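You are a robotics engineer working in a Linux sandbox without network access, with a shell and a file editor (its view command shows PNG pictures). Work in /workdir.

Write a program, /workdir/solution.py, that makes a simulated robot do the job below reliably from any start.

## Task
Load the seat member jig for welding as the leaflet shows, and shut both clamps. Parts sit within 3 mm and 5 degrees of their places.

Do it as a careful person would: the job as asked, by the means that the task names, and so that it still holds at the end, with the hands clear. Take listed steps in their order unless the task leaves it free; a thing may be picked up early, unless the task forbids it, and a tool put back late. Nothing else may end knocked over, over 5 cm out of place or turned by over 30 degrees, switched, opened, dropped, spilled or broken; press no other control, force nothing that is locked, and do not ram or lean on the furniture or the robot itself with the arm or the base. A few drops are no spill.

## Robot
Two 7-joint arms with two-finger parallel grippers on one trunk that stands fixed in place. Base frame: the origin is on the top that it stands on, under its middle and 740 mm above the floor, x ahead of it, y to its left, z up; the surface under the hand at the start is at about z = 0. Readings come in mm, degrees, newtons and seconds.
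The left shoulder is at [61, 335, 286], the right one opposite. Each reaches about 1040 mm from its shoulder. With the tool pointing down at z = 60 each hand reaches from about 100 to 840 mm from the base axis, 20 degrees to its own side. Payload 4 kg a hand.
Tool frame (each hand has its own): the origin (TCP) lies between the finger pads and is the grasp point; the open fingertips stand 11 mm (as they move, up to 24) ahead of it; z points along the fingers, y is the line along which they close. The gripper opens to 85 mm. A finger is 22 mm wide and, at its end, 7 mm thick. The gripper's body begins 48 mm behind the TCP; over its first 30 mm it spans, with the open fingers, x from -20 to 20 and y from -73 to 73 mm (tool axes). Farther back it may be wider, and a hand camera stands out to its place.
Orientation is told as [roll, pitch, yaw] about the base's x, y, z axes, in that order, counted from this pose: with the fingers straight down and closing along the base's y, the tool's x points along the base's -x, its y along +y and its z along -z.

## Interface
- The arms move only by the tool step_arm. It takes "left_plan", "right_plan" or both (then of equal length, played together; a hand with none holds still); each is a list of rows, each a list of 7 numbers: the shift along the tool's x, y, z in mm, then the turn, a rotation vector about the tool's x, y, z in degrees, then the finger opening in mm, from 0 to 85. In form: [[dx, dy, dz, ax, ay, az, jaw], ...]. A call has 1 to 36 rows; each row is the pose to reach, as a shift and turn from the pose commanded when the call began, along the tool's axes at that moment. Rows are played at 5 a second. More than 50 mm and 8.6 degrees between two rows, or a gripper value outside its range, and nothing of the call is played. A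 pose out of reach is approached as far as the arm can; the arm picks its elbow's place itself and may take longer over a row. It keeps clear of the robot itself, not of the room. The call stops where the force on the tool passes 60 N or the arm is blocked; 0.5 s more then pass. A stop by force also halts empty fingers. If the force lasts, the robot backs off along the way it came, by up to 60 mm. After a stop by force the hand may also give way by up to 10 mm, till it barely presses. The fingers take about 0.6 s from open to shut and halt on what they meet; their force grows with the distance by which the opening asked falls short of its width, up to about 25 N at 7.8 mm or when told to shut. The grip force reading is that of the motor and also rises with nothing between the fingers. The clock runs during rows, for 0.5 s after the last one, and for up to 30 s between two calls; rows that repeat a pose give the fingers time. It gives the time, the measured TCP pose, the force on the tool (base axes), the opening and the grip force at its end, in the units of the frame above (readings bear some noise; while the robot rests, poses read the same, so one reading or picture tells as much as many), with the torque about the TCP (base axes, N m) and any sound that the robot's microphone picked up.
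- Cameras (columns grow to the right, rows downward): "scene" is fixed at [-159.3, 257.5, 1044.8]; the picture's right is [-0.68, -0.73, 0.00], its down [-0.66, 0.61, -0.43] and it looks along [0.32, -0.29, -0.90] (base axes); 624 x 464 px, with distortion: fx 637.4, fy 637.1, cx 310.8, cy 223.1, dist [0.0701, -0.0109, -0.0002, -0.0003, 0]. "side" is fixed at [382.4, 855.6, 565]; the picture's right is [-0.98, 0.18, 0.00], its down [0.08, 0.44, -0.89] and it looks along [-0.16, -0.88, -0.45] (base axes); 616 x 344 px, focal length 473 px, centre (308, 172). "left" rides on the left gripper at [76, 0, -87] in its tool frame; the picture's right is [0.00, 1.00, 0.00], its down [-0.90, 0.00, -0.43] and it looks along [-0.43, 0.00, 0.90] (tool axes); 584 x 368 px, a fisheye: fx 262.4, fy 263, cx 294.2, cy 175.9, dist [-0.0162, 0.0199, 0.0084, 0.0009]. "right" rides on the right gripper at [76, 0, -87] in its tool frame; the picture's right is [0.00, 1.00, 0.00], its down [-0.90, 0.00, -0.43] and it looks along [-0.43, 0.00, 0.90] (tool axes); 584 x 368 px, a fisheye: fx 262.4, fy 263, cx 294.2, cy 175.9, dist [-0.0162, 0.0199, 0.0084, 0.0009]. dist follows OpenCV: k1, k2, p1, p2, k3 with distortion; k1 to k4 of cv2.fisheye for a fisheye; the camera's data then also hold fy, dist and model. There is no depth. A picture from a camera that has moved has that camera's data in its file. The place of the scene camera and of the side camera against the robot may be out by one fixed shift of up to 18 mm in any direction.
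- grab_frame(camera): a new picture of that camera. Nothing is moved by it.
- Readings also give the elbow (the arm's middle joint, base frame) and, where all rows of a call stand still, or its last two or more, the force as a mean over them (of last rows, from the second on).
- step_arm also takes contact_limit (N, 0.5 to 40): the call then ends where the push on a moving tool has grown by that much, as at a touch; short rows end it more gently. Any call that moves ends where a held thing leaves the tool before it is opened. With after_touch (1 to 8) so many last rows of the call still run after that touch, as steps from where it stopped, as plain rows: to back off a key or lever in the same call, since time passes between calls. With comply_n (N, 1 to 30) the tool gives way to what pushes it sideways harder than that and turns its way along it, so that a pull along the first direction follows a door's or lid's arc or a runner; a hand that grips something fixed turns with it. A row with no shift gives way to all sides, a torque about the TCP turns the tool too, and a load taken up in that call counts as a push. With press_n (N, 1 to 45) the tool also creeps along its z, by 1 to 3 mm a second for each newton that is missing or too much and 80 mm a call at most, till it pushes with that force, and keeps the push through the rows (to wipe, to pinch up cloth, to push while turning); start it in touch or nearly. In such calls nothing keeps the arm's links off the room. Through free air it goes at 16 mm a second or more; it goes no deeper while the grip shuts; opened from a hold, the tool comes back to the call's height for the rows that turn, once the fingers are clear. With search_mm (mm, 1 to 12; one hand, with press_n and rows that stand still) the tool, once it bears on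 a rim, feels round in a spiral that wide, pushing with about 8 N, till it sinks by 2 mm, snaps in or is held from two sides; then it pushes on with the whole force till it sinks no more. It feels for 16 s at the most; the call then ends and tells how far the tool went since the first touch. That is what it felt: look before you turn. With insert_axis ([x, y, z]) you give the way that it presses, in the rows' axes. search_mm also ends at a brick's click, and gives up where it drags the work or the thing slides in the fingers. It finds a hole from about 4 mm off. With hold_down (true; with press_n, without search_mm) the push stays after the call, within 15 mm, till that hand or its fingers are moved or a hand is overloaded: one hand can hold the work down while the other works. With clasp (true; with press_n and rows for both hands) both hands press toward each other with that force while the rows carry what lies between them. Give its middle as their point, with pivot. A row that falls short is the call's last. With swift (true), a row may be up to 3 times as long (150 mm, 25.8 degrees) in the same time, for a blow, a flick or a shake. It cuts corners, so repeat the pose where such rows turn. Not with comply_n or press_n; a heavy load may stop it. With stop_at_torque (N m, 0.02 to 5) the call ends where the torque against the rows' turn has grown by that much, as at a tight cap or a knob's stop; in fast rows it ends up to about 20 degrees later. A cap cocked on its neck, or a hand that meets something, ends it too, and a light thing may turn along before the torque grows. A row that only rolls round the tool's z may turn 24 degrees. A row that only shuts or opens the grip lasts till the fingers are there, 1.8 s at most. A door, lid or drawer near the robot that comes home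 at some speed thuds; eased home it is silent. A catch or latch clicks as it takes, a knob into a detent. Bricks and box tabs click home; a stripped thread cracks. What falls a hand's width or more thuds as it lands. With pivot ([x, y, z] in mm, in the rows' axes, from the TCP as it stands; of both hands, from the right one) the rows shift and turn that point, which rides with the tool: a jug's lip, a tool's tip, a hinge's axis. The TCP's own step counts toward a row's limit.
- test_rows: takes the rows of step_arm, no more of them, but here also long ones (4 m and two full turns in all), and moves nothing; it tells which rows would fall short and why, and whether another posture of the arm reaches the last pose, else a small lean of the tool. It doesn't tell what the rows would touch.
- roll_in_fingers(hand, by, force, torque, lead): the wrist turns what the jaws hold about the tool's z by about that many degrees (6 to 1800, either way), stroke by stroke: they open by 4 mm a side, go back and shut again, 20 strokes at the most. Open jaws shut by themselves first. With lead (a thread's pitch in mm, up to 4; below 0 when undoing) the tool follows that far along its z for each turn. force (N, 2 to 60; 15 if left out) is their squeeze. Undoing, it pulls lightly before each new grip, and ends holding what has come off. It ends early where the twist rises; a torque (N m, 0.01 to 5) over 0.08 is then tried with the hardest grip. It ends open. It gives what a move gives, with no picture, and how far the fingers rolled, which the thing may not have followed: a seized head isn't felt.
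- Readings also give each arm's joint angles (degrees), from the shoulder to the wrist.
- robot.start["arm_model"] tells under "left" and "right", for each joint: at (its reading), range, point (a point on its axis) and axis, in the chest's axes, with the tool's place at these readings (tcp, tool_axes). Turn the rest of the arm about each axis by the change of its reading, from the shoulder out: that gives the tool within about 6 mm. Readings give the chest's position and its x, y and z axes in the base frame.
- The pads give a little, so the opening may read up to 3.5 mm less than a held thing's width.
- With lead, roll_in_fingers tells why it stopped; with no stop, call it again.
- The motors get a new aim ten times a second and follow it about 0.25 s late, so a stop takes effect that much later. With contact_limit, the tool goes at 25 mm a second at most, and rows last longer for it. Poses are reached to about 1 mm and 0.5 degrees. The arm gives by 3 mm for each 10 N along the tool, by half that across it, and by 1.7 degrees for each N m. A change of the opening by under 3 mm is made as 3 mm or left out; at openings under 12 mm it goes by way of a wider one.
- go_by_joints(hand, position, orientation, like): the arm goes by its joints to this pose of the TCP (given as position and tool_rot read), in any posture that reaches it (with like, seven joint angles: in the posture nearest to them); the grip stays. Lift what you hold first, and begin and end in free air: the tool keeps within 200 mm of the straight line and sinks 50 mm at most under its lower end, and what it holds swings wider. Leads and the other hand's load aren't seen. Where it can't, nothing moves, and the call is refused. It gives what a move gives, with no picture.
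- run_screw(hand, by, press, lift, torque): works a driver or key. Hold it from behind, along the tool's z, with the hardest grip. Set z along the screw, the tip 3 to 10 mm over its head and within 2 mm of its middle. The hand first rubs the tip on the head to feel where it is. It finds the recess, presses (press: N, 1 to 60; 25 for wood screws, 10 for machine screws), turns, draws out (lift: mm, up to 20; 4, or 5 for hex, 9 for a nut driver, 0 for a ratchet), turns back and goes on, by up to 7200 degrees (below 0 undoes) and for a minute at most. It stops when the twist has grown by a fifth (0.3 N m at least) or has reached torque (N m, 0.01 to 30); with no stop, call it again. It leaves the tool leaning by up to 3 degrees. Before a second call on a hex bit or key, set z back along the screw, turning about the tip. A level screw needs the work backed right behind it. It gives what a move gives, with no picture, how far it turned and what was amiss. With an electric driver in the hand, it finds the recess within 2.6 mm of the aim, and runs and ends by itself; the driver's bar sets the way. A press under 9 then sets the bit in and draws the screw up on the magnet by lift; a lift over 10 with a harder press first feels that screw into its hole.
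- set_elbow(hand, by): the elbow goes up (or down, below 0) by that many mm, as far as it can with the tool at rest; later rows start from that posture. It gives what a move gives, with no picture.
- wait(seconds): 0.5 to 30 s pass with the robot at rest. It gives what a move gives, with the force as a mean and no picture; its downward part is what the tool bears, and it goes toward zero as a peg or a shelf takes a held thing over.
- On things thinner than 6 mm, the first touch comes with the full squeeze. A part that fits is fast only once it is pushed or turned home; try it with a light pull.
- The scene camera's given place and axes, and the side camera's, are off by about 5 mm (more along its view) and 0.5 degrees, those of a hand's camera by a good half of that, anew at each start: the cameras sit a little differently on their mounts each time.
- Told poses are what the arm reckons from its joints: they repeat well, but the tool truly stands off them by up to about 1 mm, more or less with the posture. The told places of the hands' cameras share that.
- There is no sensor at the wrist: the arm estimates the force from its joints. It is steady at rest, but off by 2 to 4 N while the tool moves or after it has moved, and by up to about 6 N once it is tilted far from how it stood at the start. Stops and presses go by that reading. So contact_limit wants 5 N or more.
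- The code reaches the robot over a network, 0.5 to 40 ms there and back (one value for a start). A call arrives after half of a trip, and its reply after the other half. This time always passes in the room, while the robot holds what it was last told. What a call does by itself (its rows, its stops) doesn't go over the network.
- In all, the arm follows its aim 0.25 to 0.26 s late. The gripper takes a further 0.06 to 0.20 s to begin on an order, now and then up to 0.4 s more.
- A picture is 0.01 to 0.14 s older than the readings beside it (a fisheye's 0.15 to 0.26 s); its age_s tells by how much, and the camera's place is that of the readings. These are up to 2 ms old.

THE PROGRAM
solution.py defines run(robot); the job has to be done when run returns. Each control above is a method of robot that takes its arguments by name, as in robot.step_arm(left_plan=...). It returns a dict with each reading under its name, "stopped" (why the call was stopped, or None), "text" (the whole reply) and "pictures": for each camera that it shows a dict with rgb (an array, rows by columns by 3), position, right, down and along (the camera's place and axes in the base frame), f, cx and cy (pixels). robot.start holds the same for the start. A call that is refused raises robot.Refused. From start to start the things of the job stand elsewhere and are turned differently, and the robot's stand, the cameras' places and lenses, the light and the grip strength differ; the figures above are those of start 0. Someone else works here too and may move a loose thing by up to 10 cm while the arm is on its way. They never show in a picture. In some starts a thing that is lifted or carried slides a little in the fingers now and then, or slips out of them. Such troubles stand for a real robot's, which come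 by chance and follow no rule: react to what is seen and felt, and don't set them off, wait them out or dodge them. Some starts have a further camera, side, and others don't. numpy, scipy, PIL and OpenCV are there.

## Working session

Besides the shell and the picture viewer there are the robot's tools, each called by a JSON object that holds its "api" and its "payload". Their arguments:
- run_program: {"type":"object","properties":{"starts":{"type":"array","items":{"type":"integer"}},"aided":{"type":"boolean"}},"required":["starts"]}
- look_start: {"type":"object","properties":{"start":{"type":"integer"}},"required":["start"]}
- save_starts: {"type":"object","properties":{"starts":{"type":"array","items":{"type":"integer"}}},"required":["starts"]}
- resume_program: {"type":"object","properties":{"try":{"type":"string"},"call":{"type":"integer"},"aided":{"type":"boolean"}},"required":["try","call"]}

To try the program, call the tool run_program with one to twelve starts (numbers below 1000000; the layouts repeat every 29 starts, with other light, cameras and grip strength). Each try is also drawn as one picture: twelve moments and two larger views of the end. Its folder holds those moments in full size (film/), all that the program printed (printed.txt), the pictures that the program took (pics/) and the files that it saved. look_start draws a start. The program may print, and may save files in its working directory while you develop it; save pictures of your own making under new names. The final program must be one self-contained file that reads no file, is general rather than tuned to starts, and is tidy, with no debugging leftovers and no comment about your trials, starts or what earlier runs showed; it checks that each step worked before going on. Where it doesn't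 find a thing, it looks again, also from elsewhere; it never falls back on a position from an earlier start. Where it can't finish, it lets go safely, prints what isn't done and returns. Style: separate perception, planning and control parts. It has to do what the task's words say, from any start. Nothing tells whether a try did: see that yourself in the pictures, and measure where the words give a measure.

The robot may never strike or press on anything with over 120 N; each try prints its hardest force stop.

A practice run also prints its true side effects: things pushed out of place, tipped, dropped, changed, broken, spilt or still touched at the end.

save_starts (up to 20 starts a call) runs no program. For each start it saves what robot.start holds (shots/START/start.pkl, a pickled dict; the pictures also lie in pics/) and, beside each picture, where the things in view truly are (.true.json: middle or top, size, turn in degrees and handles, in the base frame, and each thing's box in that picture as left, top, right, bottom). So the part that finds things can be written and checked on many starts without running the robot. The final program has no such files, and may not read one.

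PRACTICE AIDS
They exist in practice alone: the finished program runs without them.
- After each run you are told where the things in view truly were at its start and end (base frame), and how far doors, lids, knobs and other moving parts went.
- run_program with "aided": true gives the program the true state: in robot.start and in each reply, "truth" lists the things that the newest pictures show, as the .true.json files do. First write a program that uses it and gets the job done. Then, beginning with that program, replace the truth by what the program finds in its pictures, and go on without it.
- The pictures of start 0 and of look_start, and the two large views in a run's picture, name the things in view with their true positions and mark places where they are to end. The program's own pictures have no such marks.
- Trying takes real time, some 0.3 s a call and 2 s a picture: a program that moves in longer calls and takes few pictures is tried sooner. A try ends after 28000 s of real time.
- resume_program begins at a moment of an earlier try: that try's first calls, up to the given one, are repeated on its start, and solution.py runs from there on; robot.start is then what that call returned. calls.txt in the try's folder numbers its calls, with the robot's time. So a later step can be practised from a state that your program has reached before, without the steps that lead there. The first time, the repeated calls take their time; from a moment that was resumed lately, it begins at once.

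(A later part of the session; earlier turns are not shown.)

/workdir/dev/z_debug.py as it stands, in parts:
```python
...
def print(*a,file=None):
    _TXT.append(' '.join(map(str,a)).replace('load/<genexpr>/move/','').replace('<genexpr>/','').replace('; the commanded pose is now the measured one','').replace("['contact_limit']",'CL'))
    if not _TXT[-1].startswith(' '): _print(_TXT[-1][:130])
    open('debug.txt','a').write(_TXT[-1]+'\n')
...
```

{"api": "run_program", "payload": {"starts": [359,360,361,362,363,364,365,366,367,368,369,370]}}

```text
start 359: the program ran to its end; ended at 419 s after 281 calls; force stops 0; side effects: none; picture: runs/042_start359/film.png
truly, at the start (base frame, mm): pressed channel middle [514.0, 161.0, 8.0], turned 48.0 degrees; dark angle bracket middle [671.0, 266.0, 21.0], turned -68.0 degrees; gold bridge bracket middle [679.0, 451.0, 13.0], turned 156.0 degrees; large weld nut middle [457.0, 279.0, 5.0], turned -159.0 degrees; large weld nut middle [513.0, 317.0, 5.0], turned 41.0 degrees; leaflet middle [270.0, 553.0, 133.0], turned 45.0 degrees; yellow hold-down clamp middle [583.0, 561.0, 75.0], turned to 95.0 degrees (shut 0.0, open 95.0); red hold-down clamp middle [287.0, 265.0, 74.0], turned to 95.0 degrees (shut 0.0, open 95.0); copper crown middle [194.0, -110.0, 11.0], turned 45.0 degrees; red scrap tray middle [145.0, 11.0, 14.0], turned 45.0 degrees
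truly, at the end (base frame, mm): pressed channel middle [435.0, 414.0, 44.0], turned 45.0 degrees; dark angle bracket middle [365.0, 345.0, 60.0], turned 45.0 degrees; gold bridge bracket middle [486.0, 465.0, 51.0], turned -135.0 degrees; large weld nut middle [436.0, 415.0, 43.0], turned -135.0 degrees; large weld nut middle [409.0, 388.0, 43.0], turned 45.0 degrees; yellow hold-down clamp middle [548.0, 526.0, 102.0], turned to 0.0 degrees (shut 0.0, open 95.0); leaflet middle [270.0, 553.0, 133.0], turned 45.0 degrees; red hold-down clamp middle [321.0, 300.0, 103.0], turned to 0.2 degrees (shut 0.0, open 95.0)
truly, parts that move: yellow hold-down clamp turns from 0 (shut) to 95 (open) degrees: 95 at the start, -0 to 95 on the way, 0 at the end; red hold-down clamp turns from 0 (shut) to 95 (open) degrees: 95 at the start, 0.2 to 95 on the way, 0.2 at the end
the left hand was stopped on its way: stopped in row 4 (left hand): the held thing left the tool; the commanded pose is now the measured one
The jig is loaded and both clamps are shut.

start 360: the program ran to its end; ended at 721 s after 420 calls; force stops 0; side effects: none; picture: runs/042_start360/film.png
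truly, at the start (base frame, mm): pressed channel middle [160.0, -17.0, 8.0], turned -87.0 degrees; dark angle bracket middle [182.0, 272.0, 21.0], turned 102.0 degrees; gold bridge bracket middle [54.0, -145.0, 13.0], turned 96.0 degrees; large weld nut middle [63.0, 98.0, 5.0], turned 137.0 degrees; large weld nut middle [227.0, 358.0, 5.0], turned -155.0 degrees; leaflet middle [468.0, -84.0, 133.0], turned -92.0 degrees; red hold-down clamp middle [285.0, 210.0, 74.0], turned to 95.0 degrees (shut 0.0, open 95.0); leaflet middle [464.0, 640.0, 133.0], turned -90.0 degrees; yellow hold-down clamp middle [285.0, -209.0, 75.0], turned to 95.0 degrees (shut 0.0, open 95.0); red scrap tray middle [205.0, 490.0, 14.0], turned -90.0 degrees
truly, at the end (base frame, mm): pressed channel middle [285.0, 0.0, 44.0], turned -90.0 degrees; dark angle bracket middle [285.0, 98.0, 60.0], turned -90.0 degrees; gold bridge bracket middle [284.0, -72.0, 51.0], turned -90.0 degrees; large weld nut middle [285.0, 36.0, 43.0], turned 90.0 degrees; large weld nut middle [285.0, -2.0, 43.0], turned 90.0 degrees; yellow hold-down clamp middle [285.0, -160.0, 102.0], turned to 0.2 degrees (shut 0.0, open 95.0); leaflet middle [468.0, -84.0, 133.0], turned -92.0 degrees; red hold-down clamp middle [285.0, 161.0, 103.0], turned to 0.2 degrees (shut 0.0, open 95.0)
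truly, parts that move: red hold-down clamp turns from 0 (shut) to 95 (open) degrees: 95 at the start, 0.2 to 95 on the way, 0.2 at the end; yellow hold-down clamp turns from 0 (shut) to 95 (open) degrees: 95 at the start, 0.2 to 95 on the way, 0.2 at the end
lifting the weld nut was stopped
the weld nut is no longer where it was
the right hand was stopped on its way: stopped in row 9 (right hand): the held thing left the tool; the commanded pose is now the measured one
lifting the bridge bracket was stopped
The jig is loaded and both clamps are shut.

start 361: the program ran to its end; ended at 389 s after 252 calls; force stops 0; side effects: none; picture: runs/042_start361/film.png
truly, at the start (base frame, mm): pressed channel middle [151.0, 33.0, 8.0], turned -84.0 degrees; dark angle bracket middle [168.0, 212.0, 21.0], turned -4.0 degrees; gold bridge bracket middle [50.0, -217.0, 13.0], turned 71.0 degrees; large weld nut middle [82.0, 199.0, 5.0], turned -6.0 degrees; large weld nut middle [392.0, 335.0, 5.0], turned -60.0 degrees; leaflet middle [497.0, -41.0, 133.0], turned -89.0 degrees; leaflet middle [464.0, 640.0, 133.0], turned -90.0 degrees; red hold-down clamp middle [285.0, 210.0, 74.0], turned to 95.0 degrees (shut 0.0, open 95.0); yellow hold-down clamp middle [285.0, -209.0, 75.0], turned to 95.0 degrees (shut 0.0, open 95.0); red scrap tray middle [205.0, 490.0, 14.0], turned -90.0 degrees
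truly, at the end (base frame, mm): pressed channel middle [285.0, 0.0, 44.0], turned -90.0 degrees; dark angle bracket middle [286.0, 98.0, 60.0], turned -90.0 degrees; gold bridge bracket middle [284.0, -72.0, 51.0], turned 90.0 degrees; large weld nut middle [285.0, 36.0, 43.0], turned 0.0 degrees; large weld nut middle [285.0, -2.0, 43.0], turned -90.0 degrees; yellow hold-down clamp middle [285.0, -160.0, 102.0], turned to 0.1 degrees (shut 0.0, open 95.0); leaflet middle [497.0, -41.0, 133.0], turned -89.0 degrees; red hold-down clamp middle [285.0, 161.0, 103.0], turned to 0.2 degrees (shut 0.0, open 95.0)
truly, parts that move: red hold-down clamp turns from 0 (shut) to 95 (open) degrees: 95 at the start, 0.2 to 95 on the way, 0.2 at the end; yellow hold-down clamp turns from 0 (shut) to 95 (open) degrees: 95 at the start, 0.1 to 95 on the way, 0.1 at the end
The jig is loaded and both clamps are shut.

start 362: the program ran to its end; ended at 684 s after 373 calls; force stops 0; side effects: none; picture: runs/042_start362/film.png
truly, at the start (base frame, mm): pressed channel middle [121.0, -137.0, 8.0], turned -86.0 degrees; dark angle bracket middle [227.0, 182.0, 21.0], turned -44.0 degrees; gold bridge bracket middle [231.0, -390.0, 13.0], turned -124.0 degrees; large weld nut middle [88.0, 179.0, 5.0], turned 76.0 degrees; large weld nut middle [82.0, 122.0, 5.0], turned -90.0 degrees; red hold-down clamp middle [285.0, 110.0, 74.0], turned to 95.0 degrees (shut 0.0, open 95.0); leaflet middle [481.0, -77.0, 133.0], turned -93.0 degrees; yellow hold-down clamp middle [285.0, -309.0, 75.0], turned to 95.0 degrees (shut 0.0, open 95.0); red scrap tray middle [205.0, 390.0, 14.0], turned -90.0 degrees; leaflet middle [464.0, 540.0, 133.0],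 turned -90.0 degrees
truly, at the end (base frame, mm): pressed channel middle [285.0, -100.0, 44.0], turned -90.0 degrees; dark angle bracket middle [285.0, -2.0, 60.0], turned -90.0 degrees; gold bridge bracket middle [285.0, -172.0, 51.0], turned -90.0 degrees; large weld nut middle [285.0, -102.0, 43.0], turned 90.0 degrees; large weld nut middle [285.0, -64.0, 43.0], turned -90.0 degrees; yellow hold-down clamp middle [285.0, -260.0, 102.0], turned to -0.0 degrees (shut 0.0, open 95.0); leaflet middle [481.0, -77.0, 133.0], turned -93.0 degrees; red hold-down clamp middle [285.0, 61.0, 103.0], turned to -0.0 degrees (shut 0.0, open 95.0); leaflet middle [464.0, 540.0, 133.0], turned -90.0 degrees; copper crown middle [85.0, 440.0, 11.0], turned -90.0 degrees; red scrap tray middle [205.0, 390.0, 14.0], turned -90.0 degrees
truly, parts that move: red hold-down clamp turns from 0 (shut) to 95 (open) degrees: 95 at the start, -0 to 95 on the way, -0 at the end; yellow hold-down clamp turns from 0 (shut) to 95 (open) degrees: 95 at the start, -0 to 95 on the way, -0 at the end
lifting the angle bracket was stopped
the angle bracket is no longer where it was
The jig is loaded and both clamps are shut.

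start 363: the program ran to its end; ended at 348 s after 236 calls; force stops 0; side effects: none; picture: runs/042_start363/film.png
truly, at the start (base frame, mm): pressed channel middle [627.0, 303.0, 8.0], turned -46.0 degrees; dark angle bracket middle [467.0, 290.0, 21.0], turned -46.0 degrees; gold bridge bracket middle [697.0, 511.0, 13.0], turned -22.0 degrees; large weld nut middle [414.0, 153.0, 5.0], turned 175.0 degrees; large weld nut middle [556.0, 276.0, 5.0], turned 147.0 degrees; leaflet middle [302.0, 553.0, 133.0], turned 47.0 degrees; yellow hold-down clamp middle [583.0, 561.0, 75.0], turned to 95.0 degrees (shut 0.0, open 95.0); red hold-down clamp middle [287.0, 265.0, 74.0], turned to 95.0 degrees (shut 0.0, open 95.0); red scrap tray middle [145.0, 11.0, 14.0], turned 45.0 degrees; copper crown middle [194.0, -110.0, 11.0], turned 45.0 degrees
truly, at the end (base frame, mm): pressed channel middle [435.0, 413.0, 44.0], turned 45.0 degrees; dark angle bracket middle [366.0, 345.0, 60.0], turned 45.0 degrees; gold bridge bracket middle [486.0, 464.0, 51.0], turned 45.0 degrees; large weld nut middle [410.0, 388.0, 43.0], turned -135.0 degrees; large weld nut middle [437.0, 415.0, 43.0], turned 135.0 degrees; yellow hold-down clamp middle [548.0, 526.0, 102.0], turned to 0.2 degrees (shut 0.0, open 95.0); leaflet middle [302.0, 553.0, 133.0], turned 47.0 degrees; red hold-down clamp middle [321.0, 300.0, 103.0], turned to -0.0 degrees (shut 0.0, open 95.0)
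truly, parts that move: yellow hold-down clamp turns from 0 (shut) to 95 (open) degrees: 95 at the start, 0.2 to 95 on the way, 0.2 at the end; red hold-down clamp turns from 0 (shut) to 95 (open) degrees: 95 at the start, -0 to 95 on the way, -0 at the end
The jig is loaded and both clamps are shut.

start 364: the program ran to its end; ended at 663 s after 381 calls; force stops 0; side effects: none; picture: runs/042_start364/film.png
truly, at the start (base frame, mm): pressed channel middle [138.0, 41.0, 8.0], turned -80.0 degrees; dark angle bracket middle [325.0, 274.0, 21.0], turned -24.0 degrees; gold bridge bracket middle [59.0, -185.0, 13.0], turned -34.0 degrees; large weld nut middle [149.0, 298.0, 5.0], turned -65.0 degrees; large weld nut middle [196.0, 249.0, 5.0], turned 38.0 degrees; leaflet middle [490.0, 99.0, 133.0], turned -89.0 degrees; red hold-down clamp middle [285.0, 210.0, 74.0], turned to 95.0 degrees (shut 0.0, open 95.0); leaflet middle [464.0, 640.0, 133.0], turned -90.0 degrees; yellow hold-down clamp middle [285.0, -209.0, 75.0], turned to 95.0 degrees (shut 0.0, open 95.0); red scrap tray middle [205.0, 490.0, 14.0], turned -90.0 degrees; copper crown middle [85.0, 540.0, 11.0], turned -90.0 degrees; burnt pin middle [91.0, 668.0, 35.0], turned -90.0 degrees
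truly, at the end (base frame, mm): pressed channel middle [285.0, 0.0, 44.0], turned -90.0 degrees; dark angle bracket middle [285.0, 98.0, 60.0], turned -90.0 degrees; gold bridge bracket middle [285.0, -71.0, 51.0], turned -90.0 degrees; large weld nut middle [285.0, -2.0, 43.0], turned 90.0 degrees; large weld nut middle [285.0, 36.0, 43.0], turned 91.0 degrees; yellow hold-down clamp middle [285.0, -160.0, 102.0], turned to 0.2 degrees (shut 0.0, open 95.0); red hold-down clamp middle [285.0, 161.0, 103.0], turned to -0.0 degrees (shut 0.0, open 95.0); leaflet middle [490.0, 99.0, 133.0], turned -89.0 degrees
truly, parts that move: red hold-down clamp turns from 0 (shut) to 95 (open) degrees: 95 at the start, -0 to 95 on the way, -0 at the end; yellow hold-down clamp turns from 0 (shut) to 95 (open) degrees: 95 at the start, 0.2 to 95 on the way, 0.2 at the end
the right hand was stopped on its way: stopped in row 4 (right hand): the held thing left the tool; the commanded pose is now the measured one
the fingers didn't get hold of the angle bracket
The jig is loaded and both clamps are shut.

start 365: the program ran to its end; ended at 361 s after 237 calls; force stops 0; side effects: none; picture: runs/042_start365/film.png
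truly, at the start (base frame, mm): pressed channel middle [620.0, 317.0, 8.0], turned 28.0 degrees; dark angle bracket middle [444.0, 217.0, 21.0], turned -49.0 degrees; gold bridge bracket middle [697.0, 601.0, 13.0], turned -20.0 degrees; large weld nut middle [547.0, 148.0, 5.0], turned -26.0 degrees; large weld nut middle [300.0, 40.0, 5.0], turned 16.0 degrees; leaflet middle [331.0, 599.0, 133.0], turned 47.0 degrees; yellow hold-down clamp middle [583.0, 561.0, 75.0], turned to 95.0 degrees (shut 0.0, open 95.0); red hold-down clamp middle [287.0, 265.0, 74.0], turned to 95.0 degrees (shut 0.0, open 95.0); copper crown middle [194.0, -110.0, 11.0], turned 45.0 degrees; red scrap tray middle [145.0, 11.0, 14.0], turned 45.0 degrees; burnt pin middle [100.0, -196.0, 35.0], turned 45.0 degrees
truly, at the end (base frame, mm): pressed channel middle [435.0, 414.0, 44.0], turned 45.0 degrees; dark angle bracket middle [365.0, 344.0, 60.0], turned 45.0 degrees; gold bridge bracket middle [486.0, 465.0, 51.0], turned 45.0 degrees; large weld nut middle [436.0, 415.0, 43.0], turned 45.0 degrees; large weld nut middle [410.0, 389.0, 43.0], turned 136.0 degrees; yellow hold-down clamp middle [548.0, 526.0, 102.0], turned to -0.0 degrees (shut 0.0, open 95.0); leaflet middle [331.0, 599.0, 133.0], turned 47.0 degrees; red hold-down clamp middle [321.0, 300.0, 103.0], turned to 0.1 degrees (shut 0.0, open 95.0)
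truly, parts that move: yellow hold-down clamp turns from 0 (shut) to 95 (open) degrees: 95 at the start, -0 to 95 on the way, -0 at the end; red hold-down clamp turns from 0 (shut) to 95 (open) degrees: 95 at the start, 0.1 to 95 on the way, 0.1 at the end
The jig is loaded and both clamps are shut.

start 366: the program ran to its end; ended at 429 s after 283 calls; force stops 0; side effects: none; picture: runs/042_start366/film.png
truly, at the start (base frame, mm): pressed channel middle [516.0, 299.0, 8.0], turned 43.0 degrees; dark angle bracket middle [399.0, 21.0, 21.0], turned -19.0 degrees; gold bridge bracket middle [767.0, 419.0, 13.0], turned 53.0 degrees; large weld nut middle [244.0, 100.0, 5.0], turned 136.0 degrees; large weld nut middle [273.0, 155.0, 5.0], turned 144.0 degrees; leaflet middle [347.0, 611.0, 133.0], turned 49.0 degrees; yellow hold-down clamp middle [583.0, 561.0, 75.0], turned to 95.0 degrees (shut 0.0, open 95.0); red hold-down clamp middle [287.0, 265.0, 74.0], turned to 95.0 degrees (shut 0.0, open 95.0); red scrap tray middle [145.0, 11.0, 14.0], turned 45.0 degrees; copper crown middle [194.0, -110.0, 11.0], turned 45.0 degrees
truly, at the end (base frame, mm): pressed channel middle [435.0, 413.0, 44.0], turned 45.0 degrees; dark angle bracket middle [366.0, 344.0, 60.0], turned 45.0 degrees; gold bridge bracket middle [486.0, 464.0, 51.0], turned 45.0 degrees; large weld nut middle [437.0, 415.0, 43.0], turned -135.0 degrees; large weld nut middle [410.0, 388.0, 43.0], turned 135.0 degrees; yellow hold-down clamp middle [548.0, 526.0, 102.0], turned to 0.1 degrees (shut 0.0, open 95.0); leaflet middle [347.0, 611.0, 133.0], turned 49.0 degrees; red hold-down clamp middle [321.0, 300.0, 103.0], turned to 0.1 degrees (shut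 0.0, open 95.0)
truly, parts that move: yellow hold-down clamp turns from 0 (shut) to 95 (open) degrees: 95 at the start, 0.1 to 95 on the way, 0.1 at the end; red hold-down clamp turns from 0 (shut) to 95 (open) degrees: 95 at the start, 0.1 to 95 on the way, 0.1 at the end
lifting the weld nut was stopped
The jig is loaded and both clamps are shut.

start 367: the program ran to its end; ended at 465 s after 274 calls; force stops 0; side effects: none; picture: runs/042_start367/film.png
truly, at the start (base frame, mm): pressed channel middle [120.0, -47.0, 8.0], turned -95.0 degrees; dark angle bracket middle [332.0, 280.0, 21.0], turned 35.0 degrees; gold bridge bracket middle [191.0, -300.0, 13.0], turned 152.0 degrees; large weld nut middle [39.0, 205.0, 5.0], turned 21.0 degrees; large weld nut middle [45.0, 162.0, 5.0], turned 51.0 degrees; leaflet middle [481.0, -66.0, 133.0], turned -85.0 degrees; red hold-down clamp middle [285.0, 210.0, 74.0], turned to 95.0 degrees (shut 0.0, open 95.0); yellow hold-down clamp middle [285.0, -209.0, 75.0], turned to 95.0 degrees (shut 0.0, open 95.0); leaflet middle [464.0, 640.0, 133.0], turned -90.0 degrees; red scrap tray middle [205.0, 490.0, 14.0], turned -90.0 degrees; copper crown middle [85.0, 540.0, 11.0], turned -90.0 degrees
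truly, at the end (base frame, mm): pressed channel middle [285.0, 0.0, 44.0], turned -90.0 degrees; dark angle bracket middle [285.0, 98.0, 60.0], turned -90.0 degrees; gold bridge bracket middle [285.0, -72.0, 51.0], turned 90.0 degrees; large weld nut middle [285.0, 36.0, 43.0], turned 0.0 degrees; large weld nut middle [285.0, -2.0, 43.0], turned 0.0 degrees; yellow hold-down clamp middle [285.0, -160.0, 102.0], turned to 0.2 degrees (shut 0.0, open 95.0); leaflet middle [481.0, -66.0, 133.0], turned -85.0 degrees; red hold-down clamp middle [285.0, 161.0, 103.0], turned to -0.0 degrees (shut 0.0, open 95.0)
truly, parts that move: red hold-down clamp turns from 0 (shut) to 95 (open) degrees: 95 at the start, -0 to 95 on the way, -0 at the end; yellow hold-down clamp turns from 0 (shut) to 95 (open) degrees: 95 at the start, 0.2 to 95 on the way, 0.2 at the end
The jig is loaded and both clamps are shut.

start 368: the program ran to its end; ended at 466 s after 290 calls; force stops 0; side effects: none; picture: runs/042_start368/film.png
truly, at the start (base frame, mm): pressed channel middle [542.0, 273.0, 8.0], turned 14.0 degrees; dark angle bracket middle [417.0, 111.0, 21.0], turned -49.0 degrees; gold bridge bracket middle [645.0, 509.0, 13.0], turned -88.0 degrees; large weld nut middle [184.0, 212.0, 5.0], turned -66.0 degrees; large weld nut middle [280.0, 96.0, 5.0], turned -44.0 degrees; leaflet middle [369.0, 642.0, 133.0], turned 43.0 degrees; yellow hold-down clamp middle [583.0, 561.0, 75.0], turned to 95.0 degrees (shut 0.0, open 95.0); red hold-down clamp middle [287.0, 265.0, 74.0], turned to 95.0 degrees (shut 0.0, open 95.0); copper crown middle [194.0, -110.0, 11.0], turned 45.0 degrees; red scrap tray middle [145.0, 11.0, 14.0], turned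 45.0 degrees; burnt pin middle [100.0, -196.0, 35.0], turned 45.0 degrees
truly, at the end (base frame, mm): pressed channel middle [435.0, 413.0, 44.0], turned 45.0 degrees; dark angle bracket middle [366.0, 344.0, 60.0], turned 45.0 degrees; gold bridge bracket middle [486.0, 464.0, 51.0], turned -135.0 degrees; large weld nut middle [437.0, 415.0, 43.0], turned -46.0 degrees; large weld nut middle [410.0, 388.0, 43.0], turned -45.0 degrees; yellow hold-down clamp middle [548.0, 526.0, 102.0], turned to 0.1 degrees (shut 0.0, open 95.0); leaflet middle [369.0, 642.0, 133.0], turned 43.0 degrees; red hold-down clamp middle [321.0, 300.0, 103.0], turned to -0.0 degrees (shut 0.0, open 95.0)
truly, parts that move: yellow hold-down clamp turns from 0 (shut) to 95 (open) degrees: 95 at the start, 0.1 to 95 on the way, 0.1 at the end; red hold-down clamp turns from 0 (shut) to 95 (open) degrees: 95 at the start, -0 to 95 on the way, -0 at the end
the fingers didn't get hold of the bridge bracket
The jig is loaded and both clamps are shut.

start 369: the program ran to its end; ended at 637 s after 395 calls; force stops 0; side effects: none; picture: runs/042_start369/film.png
truly, at the start (base frame, mm): pressed channel middle [79.0, -223.0, 8.0], turned 179.0 degrees; dark angle bracket middle [72.0, 96.0, 21.0], turned 91.0 degrees; gold bridge bracket middle [143.0, -52.0, 13.0], turned 58.0 degrees; large weld nut middle [253.0, 139.0, 5.0], turned 43.0 degrees; large weld nut middle [180.0, 225.0, 5.0], turned -160.0 degrees; leaflet middle [479.0, -200.0, 133.0], turned -95.0 degrees; red hold-down clamp middle [285.0, 110.0, 74.0], turned to 95.0 degrees (shut 0.0, open 95.0); yellow hold-down clamp middle [285.0, -309.0, 75.0], turned to 95.0 degrees (shut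 0.0, open 95.0); leaflet middle [464.0, 540.0, 133.0], turned -90.0 degrees; red scrap tray middle [205.0, 390.0, 14.0], turned -90.0 degrees
truly, at the end (base frame, mm): pressed channel middle [285.0, -100.0, 44.0], turned -90.0 degrees; dark angle bracket middle [285.0, -2.0, 60.0], turned -90.0 degrees; gold bridge bracket middle [284.0, -172.0, 51.0], turned -90.0 degrees; large weld nut middle [285.0, -64.0, 43.0], turned 0.0 degrees; large weld nut middle [285.0, -102.0, 43.0], turned -180.0 degrees; yellow hold-down clamp middle [285.0, -260.0, 102.0], turned to 0.3 degrees (shut 0.0, open 95.0); leaflet middle [479.0, -200.0, 133.0], turned -95.0 degrees; red hold-down clamp middle [285.0, 61.0, 103.0], turned to 0.0 degrees (shut 0.0, open 95.0); white pin middle [91.0, 616.0, 35.0], turned -90.0 degrees; blue pin middle [91.0, 664.0, 35.0], turned -90.0 degrees; burnt pin middle [91.0, 568.0, 35.0], turned -90.0 degrees; thin green pin middle [91.0, 712.0, 35.0], turned -90.0 degrees; leaflet middle [464.0, 540.0, 133.0], turned -90.0 degrees; copper crown middle [85.0, 440.0, 11.0], turned -90.0 degrees
truly, parts that move: red hold-down clamp turns from 0 (shut) to 95 (open) degrees: 95 at the start, 0 to 95 on the way, 0 at the end; yellow hold-down clamp turns from 0 (shut) to 95 (open) degrees: 95 at the start, 0.3 to 95 on the way, 0.3 at the end
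the channel is no longer where it was
The jig is loaded and both clamps are shut.

start 370: the program ran to its end; ended at 606 s after 343 calls; force stops 0; side effects: none; picture: runs/042_start370/film.png
truly, at the start (base frame, mm): pressed channel middle [648.0, 317.0, 8.0], turned 117.0 degrees; dark angle bracket middle [526.0, 121.0, 21.0], turned -134.0 degrees; gold bridge bracket middle [672.0, 579.0, 13.0], turned 174.0 degrees; large weld nut middle [245.0, 59.0, 5.0], turned 72.0 degrees; large weld nut middle [480.0, 226.0, 5.0], turned -88.0 degrees; leaflet middle [300.0, 562.0, 133.0], turned 50.0 degrees; red hold-down clamp middle [287.0, 265.0, 74.0], turned to 95.0 degrees (shut 0.0, open 95.0); yellow hold-down clamp middle [583.0, 561.0, 75.0], turned to 95.0 degrees (shut 0.0, open 95.0); copper crown middle [194.0, -110.0, 11.0], turned 45.0 degrees; red scrap tray middle [145.0, 11.0, 14.0], turned 45.0 degrees
truly, at the end (base frame, mm): pressed channel middle [435.0, 414.0, 44.0], turned 45.0 degrees; dark angle bracket middle [366.0, 344.0, 60.0], turned 45.0 degrees; gold bridge bracket middle [486.0, 465.0, 51.0], turned -135.0 degrees; large weld nut middle [410.0, 388.0, 43.0], turned 45.0 degrees; large weld nut middle [437.0, 415.0, 43.0], turned -45.0 degrees; yellow hold-down clamp middle [548.0, 526.0, 102.0], turned to 0.2 degrees (shut 0.0, open 95.0); leaflet middle [300.0, 562.0, 133.0], turned 50.0 degrees; red hold-down clamp middle [321.0, 300.0, 103.0], turned to -0.0 degrees (shut 0.0, open 95.0)
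truly, parts that move: red hold-down clamp turns from 0 (shut) to 95 (open) degrees: 95 at the start, -0 to 95 on the way, -0 at the end; yellow hold-down clamp turns from 0 (shut) to 95 (open) degrees: 95 at the start, 0.2 to 95 on the way, 0.2 at the end
the left hand was stopped on its way: stopped in row 18 (left hand): the held thing left the tool; the commanded pose is now the measured one
the angle bracket is no longer where it was
the left hand was stopped on its way: stopped in row 13 (left hand): the held thing left the tool; the commanded pose is now the measured one
The jig is loaded and both clamps are shut.
```

```bash
cd /workdir; cmp solution.py final_v4.py
```

```text
(no output)
```

{"api": "run_program", "payload": {"starts": [371,372,373,374,375]}}

```text
start 371: the program ran to its end; ended at 538 s after 333 calls; force stops 0; side effects: none; picture: runs/043_start371/film.png
truly, at the start (base frame, mm): pressed channel middle [573.0, 288.0, 8.0], turned -103.0 degrees; dark angle bracket middle [283.0, 137.0, 21.0], turned -51.0 degrees; gold bridge bracket middle [742.0, 473.0, 13.0], turned -12.0 degrees; large weld nut middle [418.0, 210.0, 5.0], turned -98.0 degrees; large weld nut middle [365.0, 53.0, 5.0], turned -67.0 degrees; leaflet middle [373.0, 636.0, 133.0], turned 48.0 degrees; yellow hold-down clamp middle [583.0, 561.0, 75.0], turned to 95.0 degrees (shut 0.0, open 95.0); red hold-down clamp middle [287.0, 265.0, 74.0], turned to 95.0 degrees (shut 0.0, open 95.0); copper crown middle [194.0, -110.0, 11.0], turned 45.0 degrees; red scrap tray middle [145.0, 11.0, 14.0], turned 45.0 degrees
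truly, at the end (base frame, mm): pressed channel middle [435.0, 414.0, 44.0], turned 45.0 degrees; dark angle bracket middle [366.0, 344.0, 60.0], turned 45.0 degrees; gold bridge bracket middle [486.0, 464.0, 51.0], turned 45.0 degrees; large weld nut middle [410.0, 388.0, 43.0], turned -45.0 degrees; large weld nut middle [436.0, 415.0, 43.0], turned -46.0 degrees; yellow hold-down clamp middle [548.0, 526.0, 102.0], turned to 0.1 degrees (shut 0.0, open 95.0); leaflet middle [373.0, 636.0, 133.0], turned 48.0 degrees; red hold-down clamp middle [321.0, 300.0, 103.0], turned to 0.1 degrees (shut 0.0, open 95.0)
truly, parts that move: yellow hold-down clamp turns from 0 (shut) to 95 (open) degrees: 95 at the start, 0.1 to 95 on the way, 0.1 at the end; red hold-down clamp turns from 0 (shut) to 95 (open) degrees: 95 at the start, 0.1 to 95 on the way, 0.1 at the end
the fingers didn't get hold of the weld nut
the left hand was stopped on its way: stopped in row 18 (left hand): the held thing left the tool; the commanded pose is now the measured one
The jig is loaded and both clamps are shut.

start 372: the program ran to its end; ended at 542 s after 311 calls; force stops 0; side effects: none; picture: runs/043_start372/film.png
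truly, at the start (base frame, mm): pressed channel middle [158.0, -102.0, 8.0], turned -93.0 degrees; dark angle bracket middle [76.0, 99.0, 21.0], turned 158.0 degrees; gold bridge bracket middle [192.0, -393.0, 13.0], turned -114.0 degrees; large weld nut middle [336.0, 190.0, 5.0], turned -123.0 degrees; large weld nut middle [197.0, 264.0, 5.0], turned -104.0 degrees; leaflet middle [492.0, -81.0, 133.0], turned -95.0 degrees; red hold-down clamp middle [285.0, 110.0, 74.0], turned to 95.0 degrees (shut 0.0, open 95.0); yellow hold-down clamp middle [285.0, -309.0, 75.0], turned to 95.0 degrees (shut 0.0, open 95.0)
truly, at the end (base frame, mm): pressed channel middle [285.0, -100.0, 44.0], turned -90.0 degrees; dark angle bracket middle [285.0, -2.0, 60.0], turned -90.0 degrees; gold bridge bracket middle [285.0, -172.0, 51.0], turned -90.0 degrees; large weld nut middle [285.0, -64.0, 43.0], turned -90.0 degrees; large weld nut middle [285.0, -102.0, 43.0], turned 91.0 degrees; yellow hold-down clamp middle [285.0, -259.0, 102.0], turned to -0.0 degrees (shut 0.0, open 95.0); leaflet middle [492.0, -81.0, 133.0], turned -95.0 degrees; red hold-down clamp middle [285.0, 61.0, 103.0], turned to -0.0 degrees (shut 0.0, open 95.0); burnt pin middle [91.0, 568.0, 35.0], turned -90.0 degrees; leaflet middle [464.0, 540.0, 133.0], turned -90.0 degrees; copper crown middle [85.0, 440.0, 11.0], turned -90.0 degrees
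truly, parts that move: red hold-down clamp turns from 0 (shut) to 95 (open) degrees: 95 at the start, -0 to 95 on the way, -0 at the end; yellow hold-down clamp turns from 0 (shut) to 95 (open) degrees: 95 at the start, -0 to 95 on the way, -0 at the end
the fingers didn't get hold of the channel
The jig is loaded and both clamps are shut.

start 373: the program ran to its end; ended at 395 s after 259 calls; force stops 0; side effects: none; picture: runs/043_start373/film.png
truly, at the start (base frame, mm): pressed channel middle [554.0, 206.0, 8.0], turned 87.0 degrees; dark angle bracket middle [309.0, 174.0, 21.0], turned 175.0 degrees; gold bridge bracket middle [662.0, 599.0, 13.0], turned 118.0 degrees; large weld nut middle [433.0, 88.0, 5.0], turned -9.0 degrees; large weld nut middle [191.0, 244.0, 5.0], turned -117.0 degrees; leaflet middle [332.0, 607.0, 133.0], turned 41.0 degrees; yellow hold-down clamp middle [583.0, 561.0, 75.0], turned to 95.0 degrees (shut 0.0, open 95.0); red hold-down clamp middle [287.0, 265.0, 74.0], turned to 95.0 degrees (shut 0.0, open 95.0); copper crown middle [194.0, -110.0, 11.0], turned 45.0 degrees; red scrap tray middle [145.0, 11.0, 14.0], turned 45.0 degrees; burnt pin middle [100.0, -196.0, 35.0], turned 45.0 degrees
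truly, at the end (base frame, mm): pressed channel middle [435.0, 414.0, 44.0], turned 45.0 degrees; dark angle bracket middle [365.0, 344.0, 60.0], turned 44.0 degrees; gold bridge bracket middle [486.0, 464.0, 51.0], turned 45.0 degrees; large weld nut middle [437.0, 415.0, 43.0], turned 44.0 degrees; large weld nut middle [409.0, 388.0, 43.0], turned -135.0 degrees; yellow hold-down clamp middle [548.0, 526.0, 102.0], turned to 0.1 degrees (shut 0.0, open 95.0); leaflet middle [332.0, 607.0, 133.0], turned 41.0 degrees; red hold-down clamp middle [321.0, 300.0, 103.0], turned to 0.1 degrees (shut 0.0, open 95.0)
truly, parts that move: yellow hold-down clamp turns from 0 (shut) to 95 (open) degrees: 95 at the start, 0.1 to 95 on the way, 0.1 at the end; red hold-down clamp turns from 0 (shut) to 95 (open) degrees: 95 at the start, 0 to 95 on the way, 0.1 at the end
The jig is loaded and both clamps are shut.

start 374: the program ran to its end; ended at 374 s after 252 calls; force stops 0; side effects: none; picture: runs/043_start374/film.png
truly, at the start (base frame, mm): pressed channel middle [603.0, 388.0, 8.0], turned 59.0 degrees; dark angle bracket middle [330.0, 90.0, 21.0], turned 64.0 degrees; gold bridge bracket middle [712.0, 537.0, 13.0], turned -52.0 degrees; large weld nut middle [500.0, 139.0, 5.0], turned 147.0 degrees; large weld nut middle [472.0, 228.0, 5.0], turned 123.0 degrees; leaflet middle [319.0, 614.0, 133.0], turned 44.0 degrees; yellow hold-down clamp middle [583.0, 561.0, 75.0], turned to 95.0 degrees (shut 0.0, open 95.0); red hold-down clamp middle [287.0, 265.0, 74.0], turned to 95.0 degrees (shut 0.0, open 95.0); red scrap tray middle [145.0, 11.0, 14.0], turned 45.0 degrees; copper crown middle [194.0, -110.0, 11.0], turned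 45.0 degrees
truly, at the end (base frame, mm): pressed channel middle [435.0, 414.0, 44.0], turned 45.0 degrees; dark angle bracket middle [366.0, 344.0, 60.0], turned 45.0 degrees; gold bridge bracket middle [486.0, 464.0, 51.0], turned -135.0 degrees; large weld nut middle [410.0, 388.0, 43.0], turned -135.0 degrees; large weld nut middle [437.0, 415.0, 43.0], turned 135.0 degrees; yellow hold-down clamp middle [548.0, 526.0, 102.0], turned to 0.2 degrees (shut 0.0, open 95.0); leaflet middle [319.0, 614.0, 133.0], turned 44.0 degrees; red hold-down clamp middle [321.0, 300.0, 103.0], turned to 0.0 degrees (shut 0.0, open 95.0)
truly, parts that move: yellow hold-down clamp turns from 0 (shut) to 95 (open) degrees: 95 at the start, 0.2 to 95 on the way, 0.2 at the end; red hold-down clamp turns from 0 (shut) to 95 (open) degrees: 95 at the start, -0 to 95 on the way, 0 at the end
The jig is loaded and both clamps are shut.

start 375: the program ran to its end; ended at 446 s after 278 calls; force stops 0; side effects: none; picture: runs/043_start375/film.png
truly, at the start (base frame, mm): pressed channel middle [535.0, 200.0, 8.0], turned -172.0 degrees; dark angle bracket middle [687.0, 335.0, 21.0], turned 163.0 degrees; gold bridge bracket middle [700.0, 519.0, 13.0], turned 41.0 degrees; large weld nut middle [312.0, 130.0, 5.0], turned 157.0 degrees; large weld nut middle [277.0, 185.0, 5.0], turned 12.0 degrees; leaflet middle [349.0, 614.0, 133.0], turned 43.0 degrees; yellow hold-down clamp middle [583.0, 561.0, 75.0], turned to 95.0 degrees (shut 0.0, open 95.0); red hold-down clamp middle [287.0, 265.0, 74.0], turned to 95.0 degrees (shut 0.0, open 95.0); copper crown middle [194.0, -110.0, 11.0], turned 45.0 degrees; red scrap tray middle [145.0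, 11.0, 14.0], turned 45.0 degrees
truly, at the end (base frame, mm): pressed channel middle [435.0, 413.0, 44.0], turned 45.0 degrees; dark angle bracket middle [366.0, 345.0, 60.0], turned 45.0 degrees; gold bridge bracket middle [486.0, 464.0, 51.0], turned 45.0 degrees; large weld nut middle [410.0, 388.0, 43.0], turned 135.0 degrees; large weld nut middle [437.0, 415.0, 43.0], turned 45.0 degrees; yellow hold-down clamp middle [548.0, 526.0, 102.0], turned to -0.0 degrees (shut 0.0, open 95.0); leaflet middle [349.0, 614.0, 133.0], turned 43.0 degrees; red hold-down clamp middle [321.0, 300.0, 103.0], turned to 0.1 degrees (shut 0.0, open 95.0)
truly, parts that move: yellow hold-down clamp turns from 0 (shut) to 95 (open) degrees: 95 at the start, -0 to 95 on the way, -0 at the end; red hold-down clamp turns from 0 (shut) to 95 (open) degrees: 95 at the start, -0 to 95 on the way, 0.1 at the end
the fingers didn't get hold of the angle bracket
The jig is loaded and both clamps are shut.
```

```bash
cd /workdir; cmp solution.py final_v4.py && cmp solution.py runs/043_start375/solution.py && echo "file is the one that ran"; echo "left the tool:" $(grep -lE "left the tool|left the fingers" runs/04[123]_start*/printed.txt | wc -l); echo "either drop or lift stop:" $(grep -lE "left the tool|left the fingers|^lifting" runs/04[123]_start*/printed.txt | wc -l); echo "missed grip:" $(grep -l "didn't get hold" runs/04[123]_start*/printed.txt | wc -l); echo "not where it was:" $(grep -l "no longer" runs/04[123]_start*/printed.txt | wc -l); echo "done:" $(grep -l "The jig is loaded" runs/04[123]_start*/printed.txt | wc -l)
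python - <<'E'
import glob,os
from PIL import Image, ImageDraw
import numpy as np
for d in ['041_start352','042_start362','042_start366']:
    print(d, open(f'runs/{d}/printed.txt').read().split('\n')[0])
E
```

```text
file is the one that ran
left the tool: 9
either drop or lift stop: 12
missed grip: 7
not where it was: 6
done: 29
041_start352 lifting the bridge bracket was stopped
042_start362 lifting the angle bracket was stopped
042_start366 lifting the weld nut was stopped
```

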